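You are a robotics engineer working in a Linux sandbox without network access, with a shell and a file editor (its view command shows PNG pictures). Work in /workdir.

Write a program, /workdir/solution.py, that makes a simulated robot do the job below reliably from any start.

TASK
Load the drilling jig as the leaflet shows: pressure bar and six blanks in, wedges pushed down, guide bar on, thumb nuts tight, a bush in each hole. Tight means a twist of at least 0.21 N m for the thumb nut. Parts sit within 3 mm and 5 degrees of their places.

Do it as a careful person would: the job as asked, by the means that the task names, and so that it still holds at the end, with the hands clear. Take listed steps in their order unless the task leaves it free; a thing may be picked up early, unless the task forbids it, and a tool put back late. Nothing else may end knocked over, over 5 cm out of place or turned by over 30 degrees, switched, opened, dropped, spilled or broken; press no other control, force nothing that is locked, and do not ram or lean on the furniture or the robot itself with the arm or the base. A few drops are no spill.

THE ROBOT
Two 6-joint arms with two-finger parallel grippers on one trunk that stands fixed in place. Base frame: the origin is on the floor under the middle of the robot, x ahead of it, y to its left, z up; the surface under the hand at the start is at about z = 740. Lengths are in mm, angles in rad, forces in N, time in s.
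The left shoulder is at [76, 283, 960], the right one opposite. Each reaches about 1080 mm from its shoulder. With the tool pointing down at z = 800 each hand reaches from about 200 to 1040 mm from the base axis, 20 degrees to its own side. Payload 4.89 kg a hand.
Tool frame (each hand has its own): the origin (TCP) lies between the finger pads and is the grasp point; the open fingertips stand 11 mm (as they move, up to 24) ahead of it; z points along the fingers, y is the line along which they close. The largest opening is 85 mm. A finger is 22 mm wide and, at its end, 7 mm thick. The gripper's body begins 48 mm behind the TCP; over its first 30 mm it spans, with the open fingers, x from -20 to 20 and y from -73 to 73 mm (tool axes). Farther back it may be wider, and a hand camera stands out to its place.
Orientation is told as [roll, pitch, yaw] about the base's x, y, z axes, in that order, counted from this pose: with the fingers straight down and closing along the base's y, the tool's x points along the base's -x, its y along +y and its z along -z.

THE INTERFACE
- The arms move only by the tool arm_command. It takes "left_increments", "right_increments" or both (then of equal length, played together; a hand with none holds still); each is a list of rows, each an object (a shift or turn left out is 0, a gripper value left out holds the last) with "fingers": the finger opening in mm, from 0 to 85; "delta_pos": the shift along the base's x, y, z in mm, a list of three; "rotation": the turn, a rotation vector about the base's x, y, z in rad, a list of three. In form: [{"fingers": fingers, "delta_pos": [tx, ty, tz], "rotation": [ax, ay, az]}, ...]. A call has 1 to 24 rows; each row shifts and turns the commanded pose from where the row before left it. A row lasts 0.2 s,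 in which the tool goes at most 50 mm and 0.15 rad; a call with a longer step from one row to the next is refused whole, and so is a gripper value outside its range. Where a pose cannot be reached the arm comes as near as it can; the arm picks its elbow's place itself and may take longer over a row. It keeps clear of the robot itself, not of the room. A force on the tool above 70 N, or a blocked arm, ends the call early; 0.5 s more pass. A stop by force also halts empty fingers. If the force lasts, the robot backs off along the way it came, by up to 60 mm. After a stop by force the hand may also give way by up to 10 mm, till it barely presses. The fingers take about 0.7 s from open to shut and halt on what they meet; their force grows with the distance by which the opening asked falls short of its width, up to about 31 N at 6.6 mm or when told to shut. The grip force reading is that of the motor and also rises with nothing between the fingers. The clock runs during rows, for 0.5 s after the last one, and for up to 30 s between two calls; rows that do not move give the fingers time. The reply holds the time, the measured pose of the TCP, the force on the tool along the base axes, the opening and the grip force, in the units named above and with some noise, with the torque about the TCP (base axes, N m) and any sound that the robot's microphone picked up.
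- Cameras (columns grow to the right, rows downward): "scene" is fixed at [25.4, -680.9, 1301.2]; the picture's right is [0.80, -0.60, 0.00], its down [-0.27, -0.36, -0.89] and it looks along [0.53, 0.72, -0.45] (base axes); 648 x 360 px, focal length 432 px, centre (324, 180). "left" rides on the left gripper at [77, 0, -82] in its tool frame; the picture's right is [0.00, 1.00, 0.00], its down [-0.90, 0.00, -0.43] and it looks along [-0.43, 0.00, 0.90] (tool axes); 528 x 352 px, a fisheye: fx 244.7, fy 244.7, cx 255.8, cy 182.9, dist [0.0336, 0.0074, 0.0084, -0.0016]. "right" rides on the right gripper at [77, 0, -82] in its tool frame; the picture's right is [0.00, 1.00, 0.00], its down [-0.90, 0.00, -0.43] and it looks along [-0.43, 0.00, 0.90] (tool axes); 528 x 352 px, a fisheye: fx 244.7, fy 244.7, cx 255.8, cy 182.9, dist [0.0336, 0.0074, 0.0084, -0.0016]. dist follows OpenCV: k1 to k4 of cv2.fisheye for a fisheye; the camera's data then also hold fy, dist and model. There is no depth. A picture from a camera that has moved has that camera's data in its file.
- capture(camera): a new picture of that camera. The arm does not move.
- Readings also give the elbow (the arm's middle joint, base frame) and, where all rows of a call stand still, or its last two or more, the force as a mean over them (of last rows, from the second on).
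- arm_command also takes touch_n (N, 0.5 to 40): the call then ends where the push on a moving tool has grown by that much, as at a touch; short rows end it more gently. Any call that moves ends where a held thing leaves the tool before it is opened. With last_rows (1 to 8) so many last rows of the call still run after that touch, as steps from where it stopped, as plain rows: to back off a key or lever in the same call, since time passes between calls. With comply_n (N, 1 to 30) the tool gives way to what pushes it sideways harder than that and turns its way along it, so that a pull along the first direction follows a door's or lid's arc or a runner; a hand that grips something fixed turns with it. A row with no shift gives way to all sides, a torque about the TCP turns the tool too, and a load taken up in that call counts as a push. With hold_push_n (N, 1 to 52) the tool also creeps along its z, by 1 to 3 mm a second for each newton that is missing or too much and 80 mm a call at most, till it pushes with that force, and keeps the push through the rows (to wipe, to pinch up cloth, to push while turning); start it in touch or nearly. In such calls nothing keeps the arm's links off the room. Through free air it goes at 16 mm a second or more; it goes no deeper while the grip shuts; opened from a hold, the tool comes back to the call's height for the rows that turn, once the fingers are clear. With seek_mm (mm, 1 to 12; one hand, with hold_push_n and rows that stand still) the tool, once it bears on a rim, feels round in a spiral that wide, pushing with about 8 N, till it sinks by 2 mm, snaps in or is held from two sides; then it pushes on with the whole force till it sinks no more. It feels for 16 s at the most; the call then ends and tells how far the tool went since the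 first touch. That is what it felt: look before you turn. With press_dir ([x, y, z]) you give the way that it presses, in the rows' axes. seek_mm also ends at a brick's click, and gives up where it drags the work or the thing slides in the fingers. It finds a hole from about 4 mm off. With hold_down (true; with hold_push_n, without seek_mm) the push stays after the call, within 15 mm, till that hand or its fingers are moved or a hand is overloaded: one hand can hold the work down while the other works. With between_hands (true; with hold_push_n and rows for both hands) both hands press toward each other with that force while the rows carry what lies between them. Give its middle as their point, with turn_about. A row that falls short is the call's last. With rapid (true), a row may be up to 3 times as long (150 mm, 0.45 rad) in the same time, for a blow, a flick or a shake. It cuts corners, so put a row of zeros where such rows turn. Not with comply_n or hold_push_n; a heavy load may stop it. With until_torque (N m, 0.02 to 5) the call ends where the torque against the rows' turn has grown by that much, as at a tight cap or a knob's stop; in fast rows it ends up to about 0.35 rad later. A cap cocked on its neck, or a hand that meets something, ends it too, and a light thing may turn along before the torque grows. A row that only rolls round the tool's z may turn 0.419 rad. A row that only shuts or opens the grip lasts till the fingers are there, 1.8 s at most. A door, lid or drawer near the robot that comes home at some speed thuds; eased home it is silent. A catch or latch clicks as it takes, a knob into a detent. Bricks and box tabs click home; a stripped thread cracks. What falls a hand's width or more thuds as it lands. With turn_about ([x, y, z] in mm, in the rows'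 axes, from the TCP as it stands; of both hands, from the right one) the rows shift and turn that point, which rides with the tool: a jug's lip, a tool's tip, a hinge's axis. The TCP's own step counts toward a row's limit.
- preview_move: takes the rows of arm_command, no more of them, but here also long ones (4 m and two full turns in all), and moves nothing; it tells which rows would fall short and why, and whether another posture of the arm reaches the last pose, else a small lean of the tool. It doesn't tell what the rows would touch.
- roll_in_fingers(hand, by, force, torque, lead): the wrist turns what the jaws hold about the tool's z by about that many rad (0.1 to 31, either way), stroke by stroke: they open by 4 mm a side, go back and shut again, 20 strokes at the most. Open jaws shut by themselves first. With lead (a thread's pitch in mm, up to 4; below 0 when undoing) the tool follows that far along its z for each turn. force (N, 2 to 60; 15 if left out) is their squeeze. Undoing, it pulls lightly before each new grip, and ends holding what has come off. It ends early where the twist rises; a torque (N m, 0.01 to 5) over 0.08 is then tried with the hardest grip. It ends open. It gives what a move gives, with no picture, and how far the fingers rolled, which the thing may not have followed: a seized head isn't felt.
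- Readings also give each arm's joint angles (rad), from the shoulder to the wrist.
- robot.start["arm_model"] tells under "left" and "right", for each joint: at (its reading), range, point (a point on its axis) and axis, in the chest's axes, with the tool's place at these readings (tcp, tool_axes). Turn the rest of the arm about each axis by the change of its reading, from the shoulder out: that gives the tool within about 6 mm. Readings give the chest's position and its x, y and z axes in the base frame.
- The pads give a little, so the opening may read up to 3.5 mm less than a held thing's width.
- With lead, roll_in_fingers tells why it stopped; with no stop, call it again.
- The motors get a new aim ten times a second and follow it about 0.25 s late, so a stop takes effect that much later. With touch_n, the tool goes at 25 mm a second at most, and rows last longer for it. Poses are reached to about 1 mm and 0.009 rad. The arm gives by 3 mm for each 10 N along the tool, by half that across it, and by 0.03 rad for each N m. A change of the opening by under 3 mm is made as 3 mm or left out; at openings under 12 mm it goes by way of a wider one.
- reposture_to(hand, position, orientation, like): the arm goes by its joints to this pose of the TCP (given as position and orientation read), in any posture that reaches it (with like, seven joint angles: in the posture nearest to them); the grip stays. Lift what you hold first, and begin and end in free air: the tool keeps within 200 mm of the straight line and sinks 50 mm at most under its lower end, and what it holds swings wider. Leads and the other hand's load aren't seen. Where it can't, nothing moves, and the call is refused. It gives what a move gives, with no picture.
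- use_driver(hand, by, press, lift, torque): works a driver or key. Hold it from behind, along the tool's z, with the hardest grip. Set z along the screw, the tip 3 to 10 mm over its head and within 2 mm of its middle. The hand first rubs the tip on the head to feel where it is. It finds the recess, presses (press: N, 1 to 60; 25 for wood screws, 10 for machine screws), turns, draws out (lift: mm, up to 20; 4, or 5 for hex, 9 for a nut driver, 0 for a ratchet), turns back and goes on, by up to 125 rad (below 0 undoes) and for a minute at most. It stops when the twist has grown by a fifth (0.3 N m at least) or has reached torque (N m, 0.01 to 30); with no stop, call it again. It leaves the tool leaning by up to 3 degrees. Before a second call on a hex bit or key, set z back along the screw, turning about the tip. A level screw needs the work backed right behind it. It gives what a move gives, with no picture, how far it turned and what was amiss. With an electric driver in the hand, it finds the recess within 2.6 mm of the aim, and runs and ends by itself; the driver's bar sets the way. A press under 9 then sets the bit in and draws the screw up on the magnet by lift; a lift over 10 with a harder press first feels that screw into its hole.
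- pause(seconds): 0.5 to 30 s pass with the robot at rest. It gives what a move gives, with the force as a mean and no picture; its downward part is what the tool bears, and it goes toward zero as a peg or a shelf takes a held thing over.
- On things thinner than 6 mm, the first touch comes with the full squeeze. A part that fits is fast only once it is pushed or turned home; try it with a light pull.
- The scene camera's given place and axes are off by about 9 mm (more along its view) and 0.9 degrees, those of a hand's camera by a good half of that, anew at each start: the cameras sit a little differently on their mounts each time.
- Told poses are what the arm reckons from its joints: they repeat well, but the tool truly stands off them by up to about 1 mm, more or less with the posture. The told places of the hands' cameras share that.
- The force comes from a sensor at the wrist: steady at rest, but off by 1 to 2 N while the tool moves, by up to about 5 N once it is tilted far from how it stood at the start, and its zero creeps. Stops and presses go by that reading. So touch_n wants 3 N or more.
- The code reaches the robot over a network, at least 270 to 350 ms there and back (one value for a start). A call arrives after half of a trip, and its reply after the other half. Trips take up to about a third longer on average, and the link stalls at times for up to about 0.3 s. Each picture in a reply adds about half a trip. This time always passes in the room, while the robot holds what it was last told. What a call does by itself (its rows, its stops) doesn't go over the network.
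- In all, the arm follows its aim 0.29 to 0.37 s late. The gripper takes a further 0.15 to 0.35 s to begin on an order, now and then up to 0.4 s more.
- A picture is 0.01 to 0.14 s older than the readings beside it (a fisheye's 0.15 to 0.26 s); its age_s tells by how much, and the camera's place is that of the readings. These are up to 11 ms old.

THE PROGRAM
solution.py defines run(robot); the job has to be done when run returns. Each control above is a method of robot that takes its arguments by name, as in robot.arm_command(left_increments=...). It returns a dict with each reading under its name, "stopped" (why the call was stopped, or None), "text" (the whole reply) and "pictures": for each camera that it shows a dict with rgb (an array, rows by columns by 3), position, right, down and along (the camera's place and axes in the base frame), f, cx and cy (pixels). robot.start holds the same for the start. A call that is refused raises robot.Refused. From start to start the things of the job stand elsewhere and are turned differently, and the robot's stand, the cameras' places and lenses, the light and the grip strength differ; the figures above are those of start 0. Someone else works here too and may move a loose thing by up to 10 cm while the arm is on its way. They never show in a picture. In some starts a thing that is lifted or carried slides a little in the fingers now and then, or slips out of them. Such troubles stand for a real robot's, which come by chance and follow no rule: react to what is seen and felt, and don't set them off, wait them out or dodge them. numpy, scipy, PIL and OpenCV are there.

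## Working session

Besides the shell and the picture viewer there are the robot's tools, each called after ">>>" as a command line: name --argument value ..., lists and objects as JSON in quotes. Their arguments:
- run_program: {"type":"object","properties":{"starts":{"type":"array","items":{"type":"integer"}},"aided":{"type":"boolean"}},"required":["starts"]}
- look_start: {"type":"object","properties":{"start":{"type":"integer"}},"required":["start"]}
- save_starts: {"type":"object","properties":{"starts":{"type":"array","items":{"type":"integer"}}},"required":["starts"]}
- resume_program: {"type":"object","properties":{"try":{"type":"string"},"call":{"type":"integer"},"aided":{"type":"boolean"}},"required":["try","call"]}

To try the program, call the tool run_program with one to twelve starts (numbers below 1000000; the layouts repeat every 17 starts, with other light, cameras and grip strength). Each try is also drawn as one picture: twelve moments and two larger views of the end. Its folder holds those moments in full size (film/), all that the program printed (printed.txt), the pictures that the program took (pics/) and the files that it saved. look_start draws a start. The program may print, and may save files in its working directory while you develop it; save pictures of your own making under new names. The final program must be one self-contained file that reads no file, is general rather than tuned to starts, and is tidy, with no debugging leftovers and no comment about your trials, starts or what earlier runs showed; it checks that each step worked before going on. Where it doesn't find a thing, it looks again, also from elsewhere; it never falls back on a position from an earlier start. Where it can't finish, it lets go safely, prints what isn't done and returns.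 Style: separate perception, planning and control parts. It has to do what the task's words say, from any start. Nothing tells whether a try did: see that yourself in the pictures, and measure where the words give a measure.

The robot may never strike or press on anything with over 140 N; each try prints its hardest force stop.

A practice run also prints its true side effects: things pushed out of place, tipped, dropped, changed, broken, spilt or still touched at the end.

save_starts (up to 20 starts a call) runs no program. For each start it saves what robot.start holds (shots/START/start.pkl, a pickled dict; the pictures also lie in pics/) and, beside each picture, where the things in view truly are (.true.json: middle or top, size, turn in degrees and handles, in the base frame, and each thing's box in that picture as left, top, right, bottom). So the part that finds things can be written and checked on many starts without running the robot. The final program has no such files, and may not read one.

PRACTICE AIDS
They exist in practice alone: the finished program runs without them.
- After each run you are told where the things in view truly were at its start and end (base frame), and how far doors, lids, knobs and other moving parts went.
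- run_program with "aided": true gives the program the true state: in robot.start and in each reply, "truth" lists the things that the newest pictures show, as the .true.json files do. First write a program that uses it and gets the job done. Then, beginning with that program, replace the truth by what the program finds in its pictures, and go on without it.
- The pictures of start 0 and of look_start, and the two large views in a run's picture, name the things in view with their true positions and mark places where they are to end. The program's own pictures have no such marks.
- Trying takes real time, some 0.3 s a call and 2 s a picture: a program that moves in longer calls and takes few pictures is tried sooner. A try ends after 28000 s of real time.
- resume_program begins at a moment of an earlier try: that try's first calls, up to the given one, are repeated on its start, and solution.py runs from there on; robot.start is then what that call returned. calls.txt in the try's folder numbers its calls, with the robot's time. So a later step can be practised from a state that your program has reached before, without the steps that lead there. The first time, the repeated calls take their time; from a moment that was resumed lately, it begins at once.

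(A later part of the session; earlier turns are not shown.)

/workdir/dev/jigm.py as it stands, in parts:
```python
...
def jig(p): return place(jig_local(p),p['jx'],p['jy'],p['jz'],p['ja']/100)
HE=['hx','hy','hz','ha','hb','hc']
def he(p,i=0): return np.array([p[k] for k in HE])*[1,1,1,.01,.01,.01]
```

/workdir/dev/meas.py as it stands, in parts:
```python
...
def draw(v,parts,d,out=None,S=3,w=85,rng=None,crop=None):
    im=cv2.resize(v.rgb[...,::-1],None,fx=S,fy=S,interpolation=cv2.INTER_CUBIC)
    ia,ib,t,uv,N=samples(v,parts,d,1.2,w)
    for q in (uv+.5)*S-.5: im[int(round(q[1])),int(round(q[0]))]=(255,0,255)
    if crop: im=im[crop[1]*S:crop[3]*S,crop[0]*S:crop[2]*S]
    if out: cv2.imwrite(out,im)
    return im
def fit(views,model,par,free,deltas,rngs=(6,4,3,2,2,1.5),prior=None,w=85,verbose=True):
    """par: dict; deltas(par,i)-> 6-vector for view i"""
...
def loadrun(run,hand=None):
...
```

View /workdir/v/a.png

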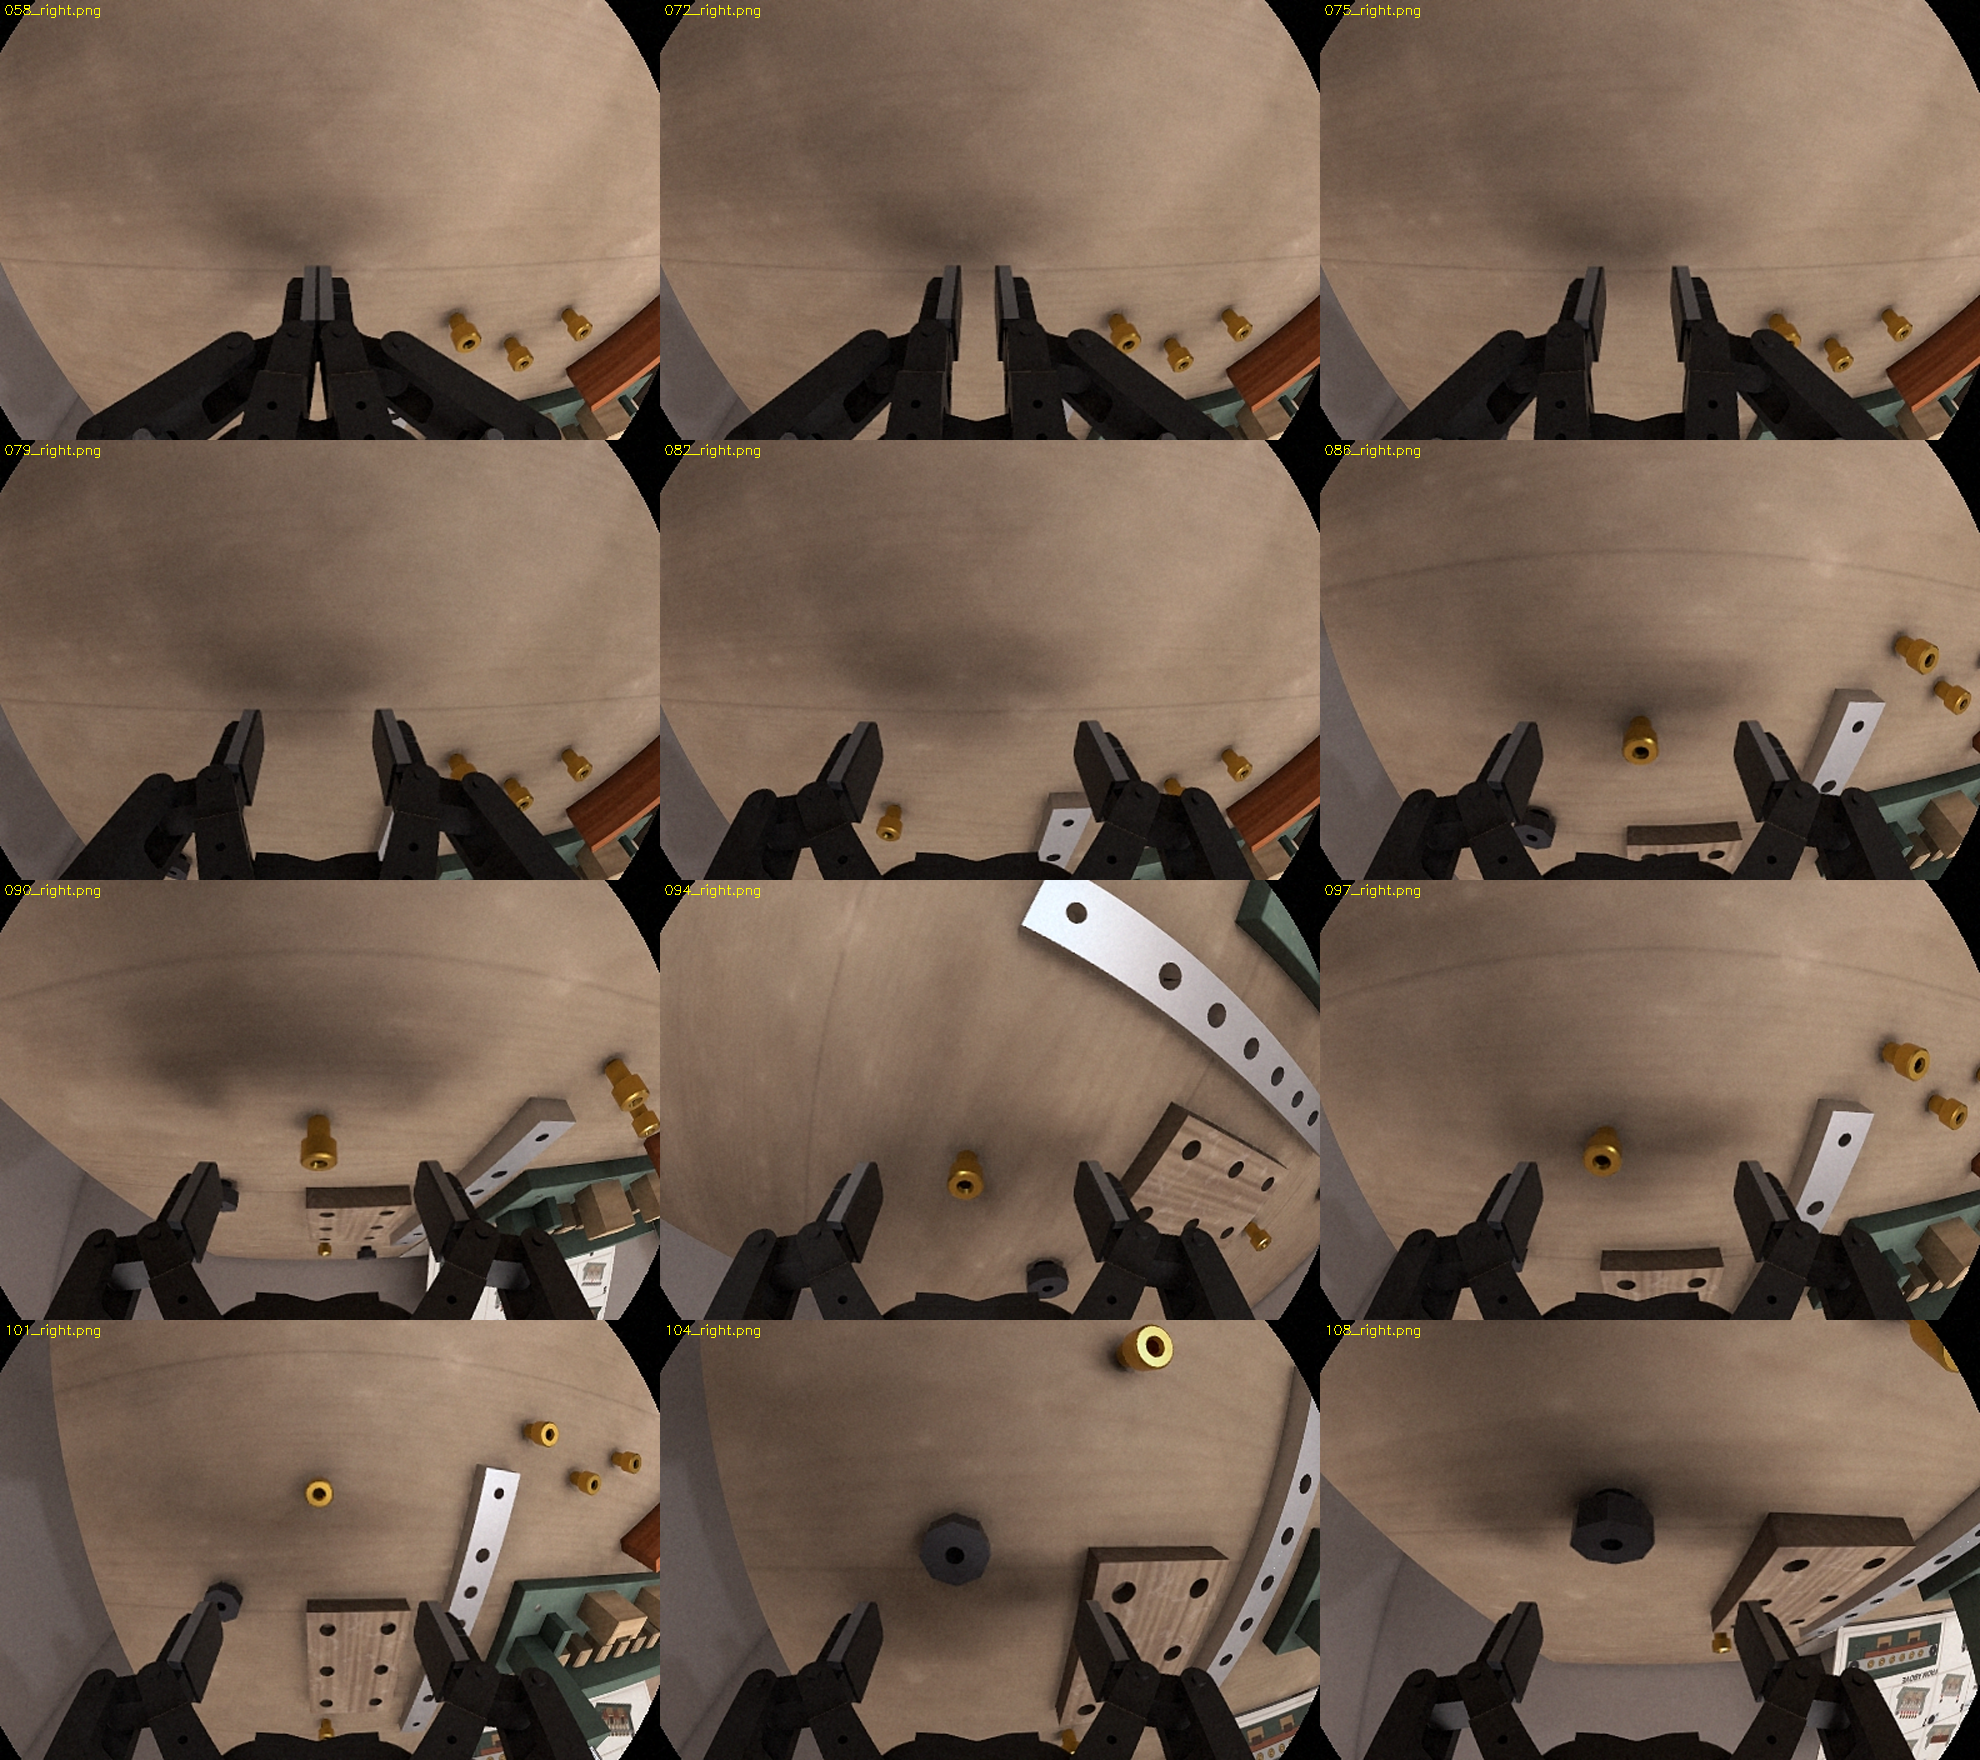

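View /workdir/v/b.png

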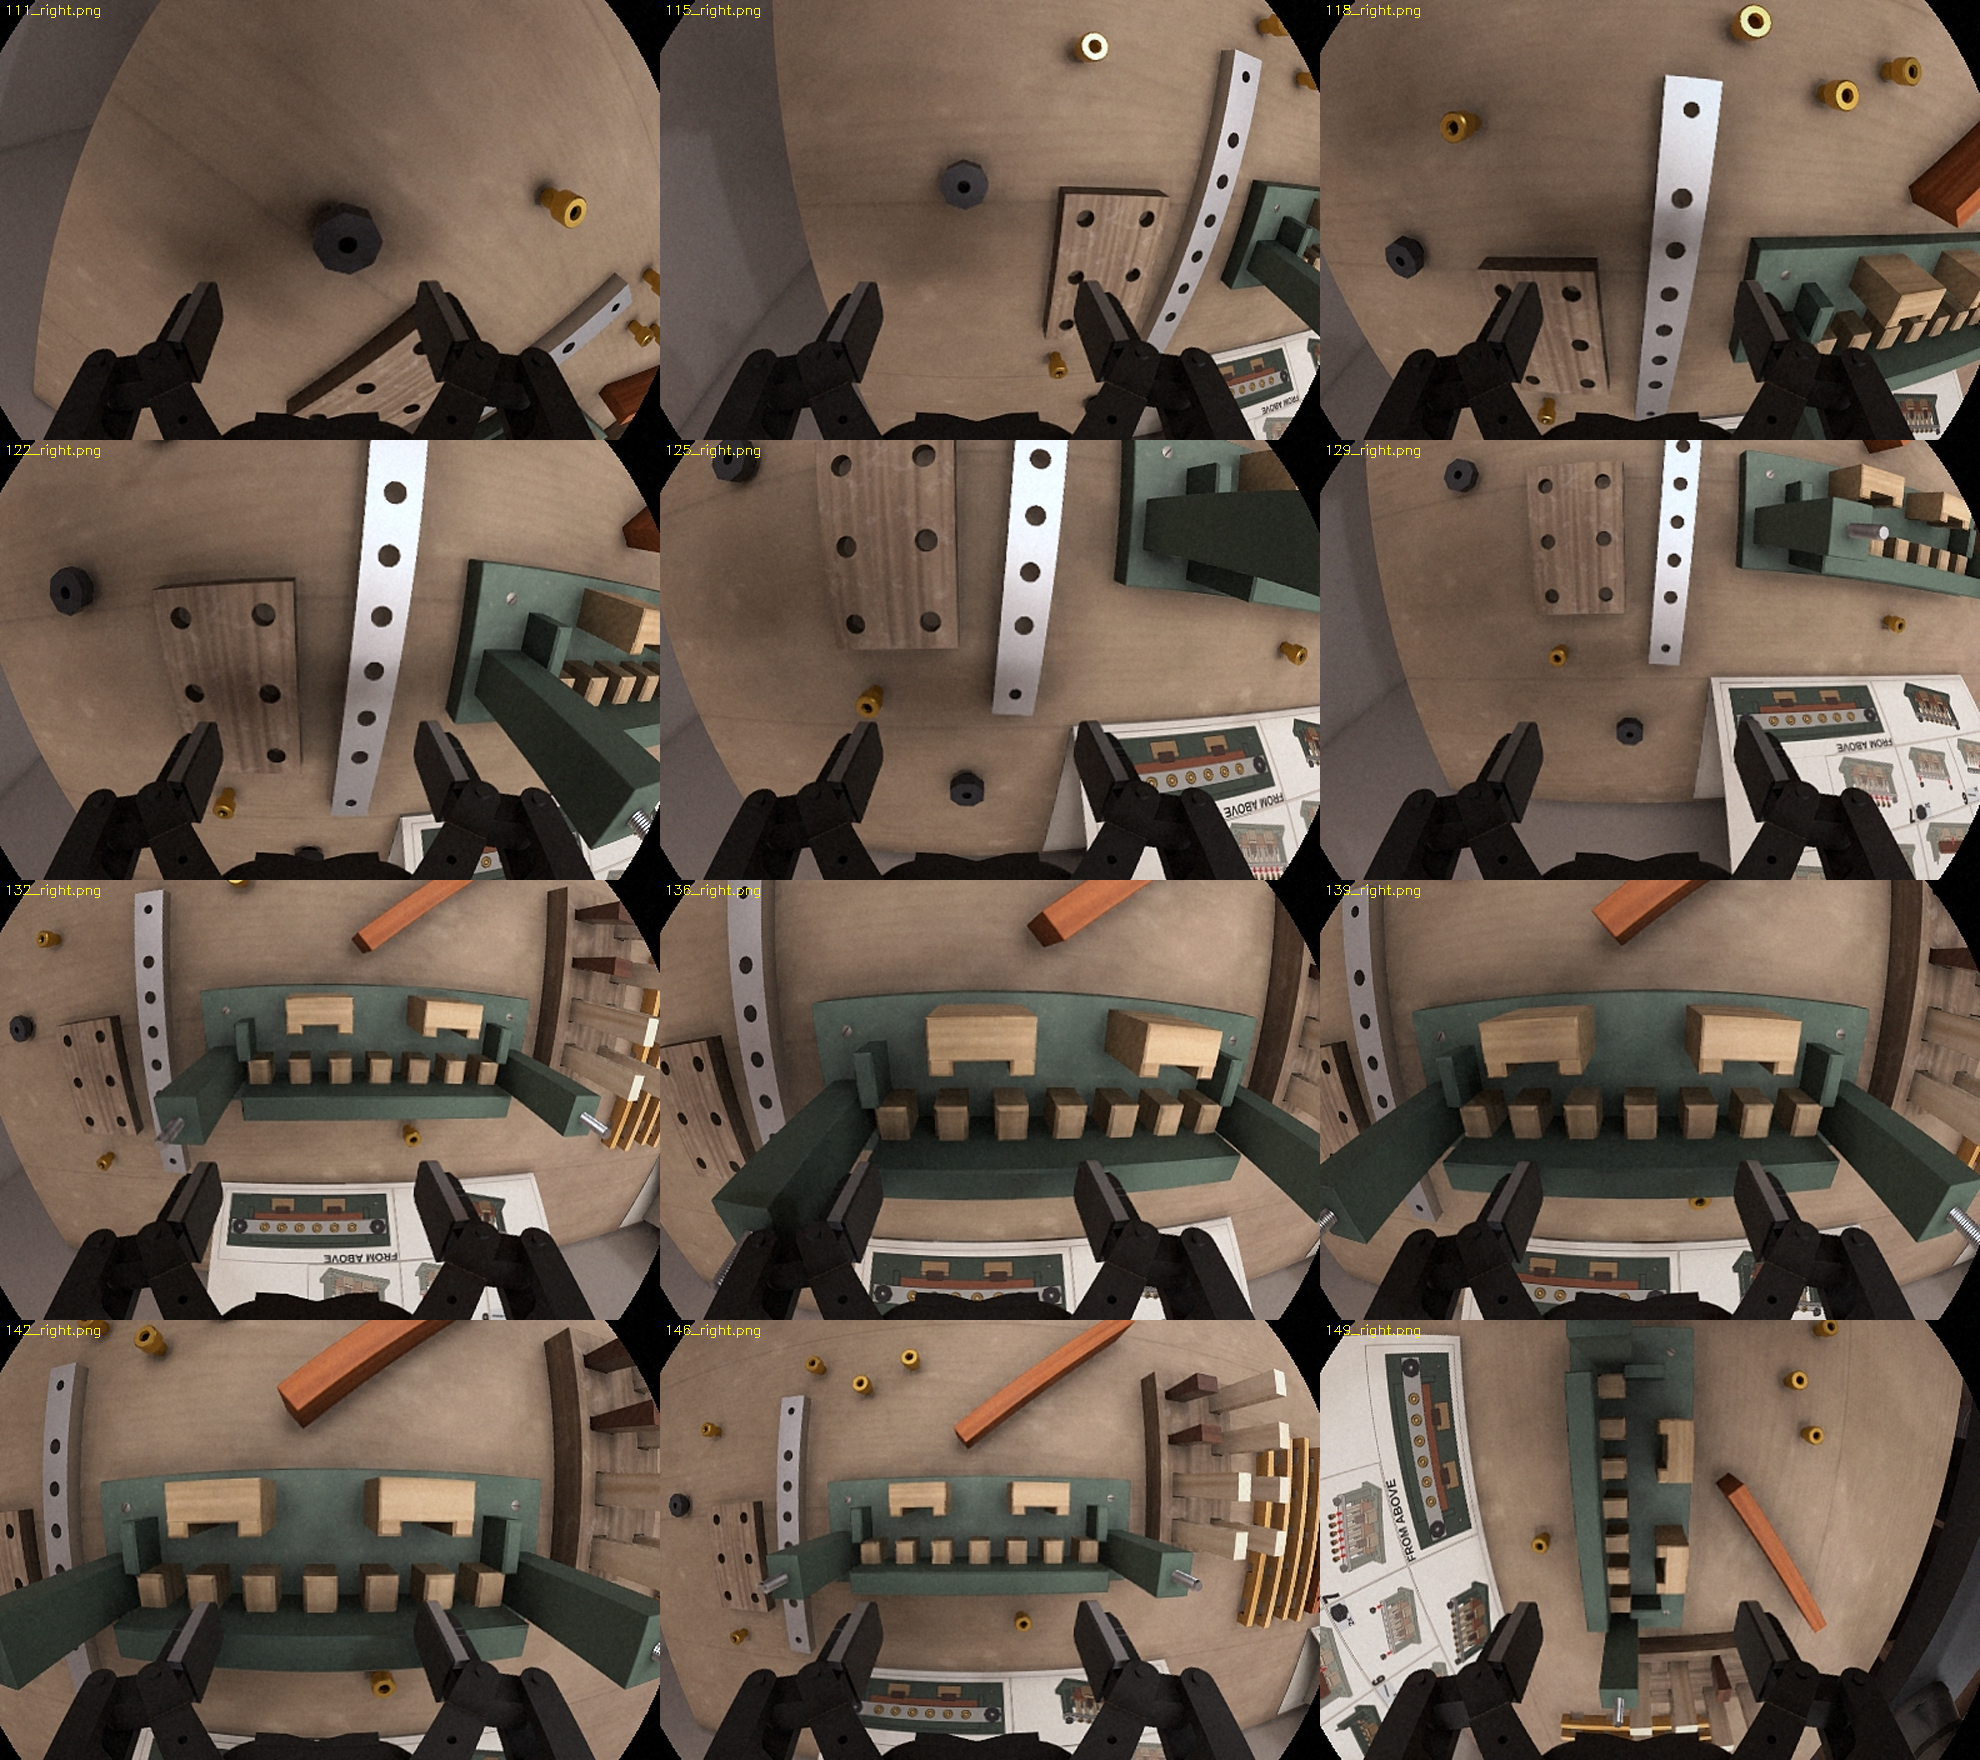

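View /workdir/v/c.png

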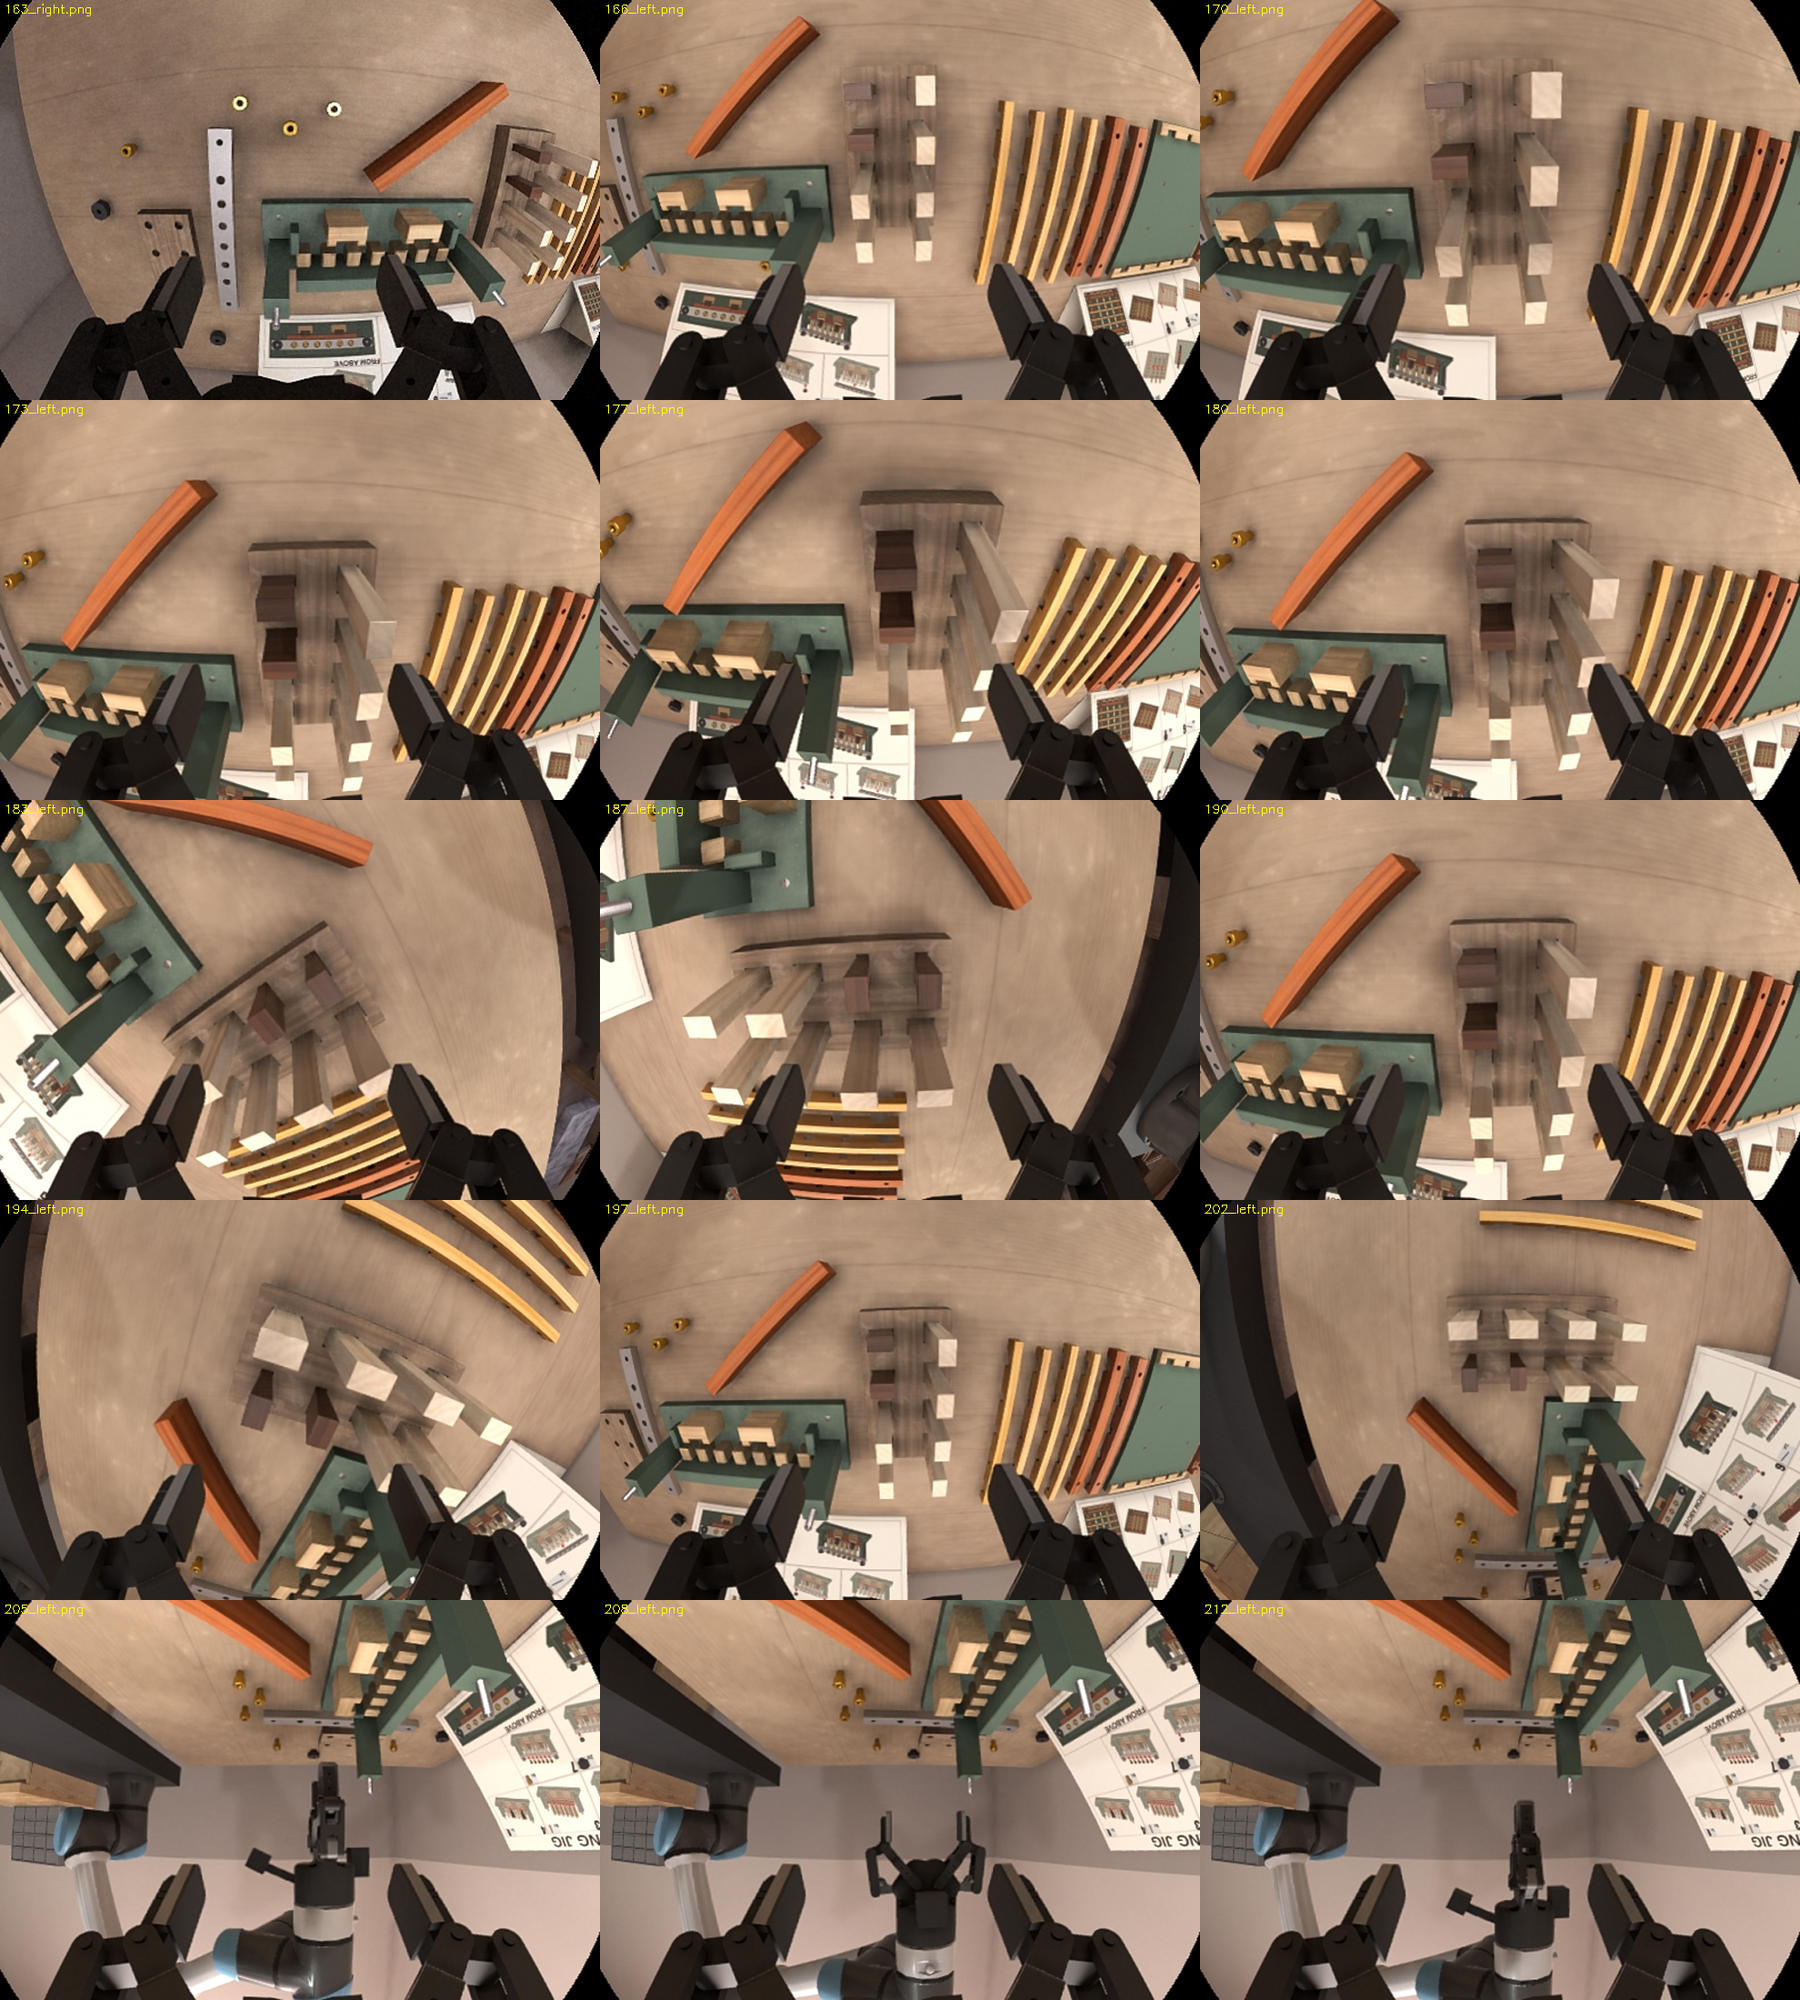

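```bash
cd /workdir/dev; cat > t4.py <<'E'
from jigm import *
v3=loadrun('003_start0','right'); v4=loadrun('004_start0')
p=pickle.load(open('p1.pkl','rb'))
vs=[v3[n+'_right'] for n in['010','014','017','021','025','028','032','043','047','050','054']]+[v4[n+'_right'] for n in['122','129','132','136','139','142','146','149','153','156','160']]
import sys
G=float(sys.argv[1])
for v in vs: v.img=cv2.GaussianBlur(((v.rgb.astype(np.float32)/255)**G)*255,(0,0),0.6)
free=[k for k in p if k[0]!='_' and k not in('jz',)]
p=fit(vs,jig,p,free,he,rngs=(2,1.5,1.5))
for k in free: print(k,round(p[k],2),end='; ')
print()
# per view corrections
for i in range(len(vs)):
    for k in HE: p[f'{k}{i}']=0
def hv(p,i): return he(p)+np.array([p[f'{k}{i}'] for k in HE])*[1,1,1,.01,.01,.01]
for it in range(4):
    for i,v in enumerate(vs):
        fr=[f'{k}{i}' for k in HE]
        p=fit([v],jig,p,fr,lambda p,_:hv(p,i),rngs=(1.5,),verbose=False,prior={k:(0,0.3 if j<3 else 0.1) for j,k in enumerate(fr)})
    p=fit(vs,jig,p,free,hv,rngs=(1.5,))
for k in free: print(k,round(p[k],2),end='; ')
pickle.dump(p,open('p2.pkl','wb'))
cv2.imwrite('../v/a.png',np.vstack([draw(vs[i],jig(p),hv(p,i),S=5,crop=c) for i,c in((15,(70,90,450,240)),(19,(70,60,450,260)))]))
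E
python3 t4.py 2.2; echo; python3 t4.py 1
```

```text
rng 2 n 23677 mad 0.2
rng 1.5 n 23089 mad 0.191
rng 1.5 n 23020 mad 0.192
jx 638.36; jy 19.23; ja -157.04; bx 157.42; bf -68.28; bb 39.66; bh 20.21; px0 121.21; px1 148.6; pf -16.17; pb 15.52; ph 140.44; sx 135.27; sr 3.99; sh 164.91; wx 111.89; wf 11.3; wb 31.38; wh 78.95; pitch 33.97; tw 8.85; tf -9.01; th 48.1; tc 1.32; tt 50.24; ex0 108.46; ex1 119.3; ef -41.16; eh 49.1; kx 50.85; kw 23.71; kf -60.85; kb -34.37; kh 69.12; kn 13.27; kt -41.44; kl -41.24; sy -0.08; hx 0.8; hy -0.16; hz -9.55; ha 0.26; hb -0.0; hc 0.63; 
rng 1.5 n 22984 mad 0.165
rng 1.5 n 22962 mad 0.164
rng 1.5 n 22906 mad 0.162
rng 1.5 n 22913 mad 0.162
jx 638.34; jy 19.23; ja -157.06; bx 157.51; bf -68.3; bb 39.56; bh 20.03; px0 121.2; px1 148.57; pf -16.18; pb 15.52; ph 140.43; sx 135.15; sr 3.98; sh 164.97; wx 111.94; wf 11.31; wb 31.43; wh 78.92; pitch 33.97; tw 8.87; tf -8.96; th 48.03; tc 1.41; tt 50.33; ex0 108.5; ex1 119.37; ef -41.14; eh 48.95; kx 50.88; kw 23.73; kf -60.84; kb -34.4; kh 69.01; kn 13.28; kt -41.42; kl -41.21; sy -0.12; hx 0.83; hy -0.2; hz -9.54; ha 0.24; hb -0.02; hc 0.62; 
rng 2 n 27408 mad 0.222
rng 1.5 n 26890 mad 0.213
rng 1.5 n 26835 mad 0.213
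jx 638.4; jy 19.19; ja -157.05; bx 157.46; bf -68.27; bb 39.45; bh 20.3; px0 121.23; px1 148.56; pf -16.23; pb 15.36; ph 140.33; sx 135.29; sr 4.0; sh 164.88; wx 111.99; wf 11.29; wb 31.38; wh 78.71; pitch 34.0; tw 9.17; tf -9.16; th 48.03; tc 1.51; tt 50.46; ex0 108.46; ex1 119.56; ef -41.06; eh 48.74; kx 50.88; kw 23.91; kf -60.98; kb -34.18; kh 68.97; kn 13.01; kt -41.17; kl -41.02; sy -0.13; hx 0.78; hy -0.2; hz -9.59; ha 0.25; hb 0.0; hc 0.64; 
rng 1.5 n 26763 mad 0.18
rng 1.5 n 26735 mad 0.178
rng 1.5 n 26733 mad 0.176
rng 1.5 n 26724 mad 0.177
jx 638.38; jy 19.2; ja -157.06; bx 157.54; bf -68.31; bb 39.39; bh 20.1; px0 121.22; px1 148.54; pf -16.2; pb 15.38; ph 140.27; sx 135.08; sr 4.0; sh 165.03; wx 112.01; wf 11.31; wb 31.43; wh 78.62; pitch 34.01; tw 9.19; tf -9.13; th 47.93; tc 1.56; tt 50.44; ex0 108.51; ex1 119.69; ef -41.06; eh 48.6; kx 50.91; kw 23.94; kf -60.98; kb -34.16; kh 68.85; kn 12.98; kt -41.15; kl -41.07; sy -0.18; hx 0.86; hy -0.19; hz -9.53; ha 0.27; hb -0.03; hc 0.63; 
```

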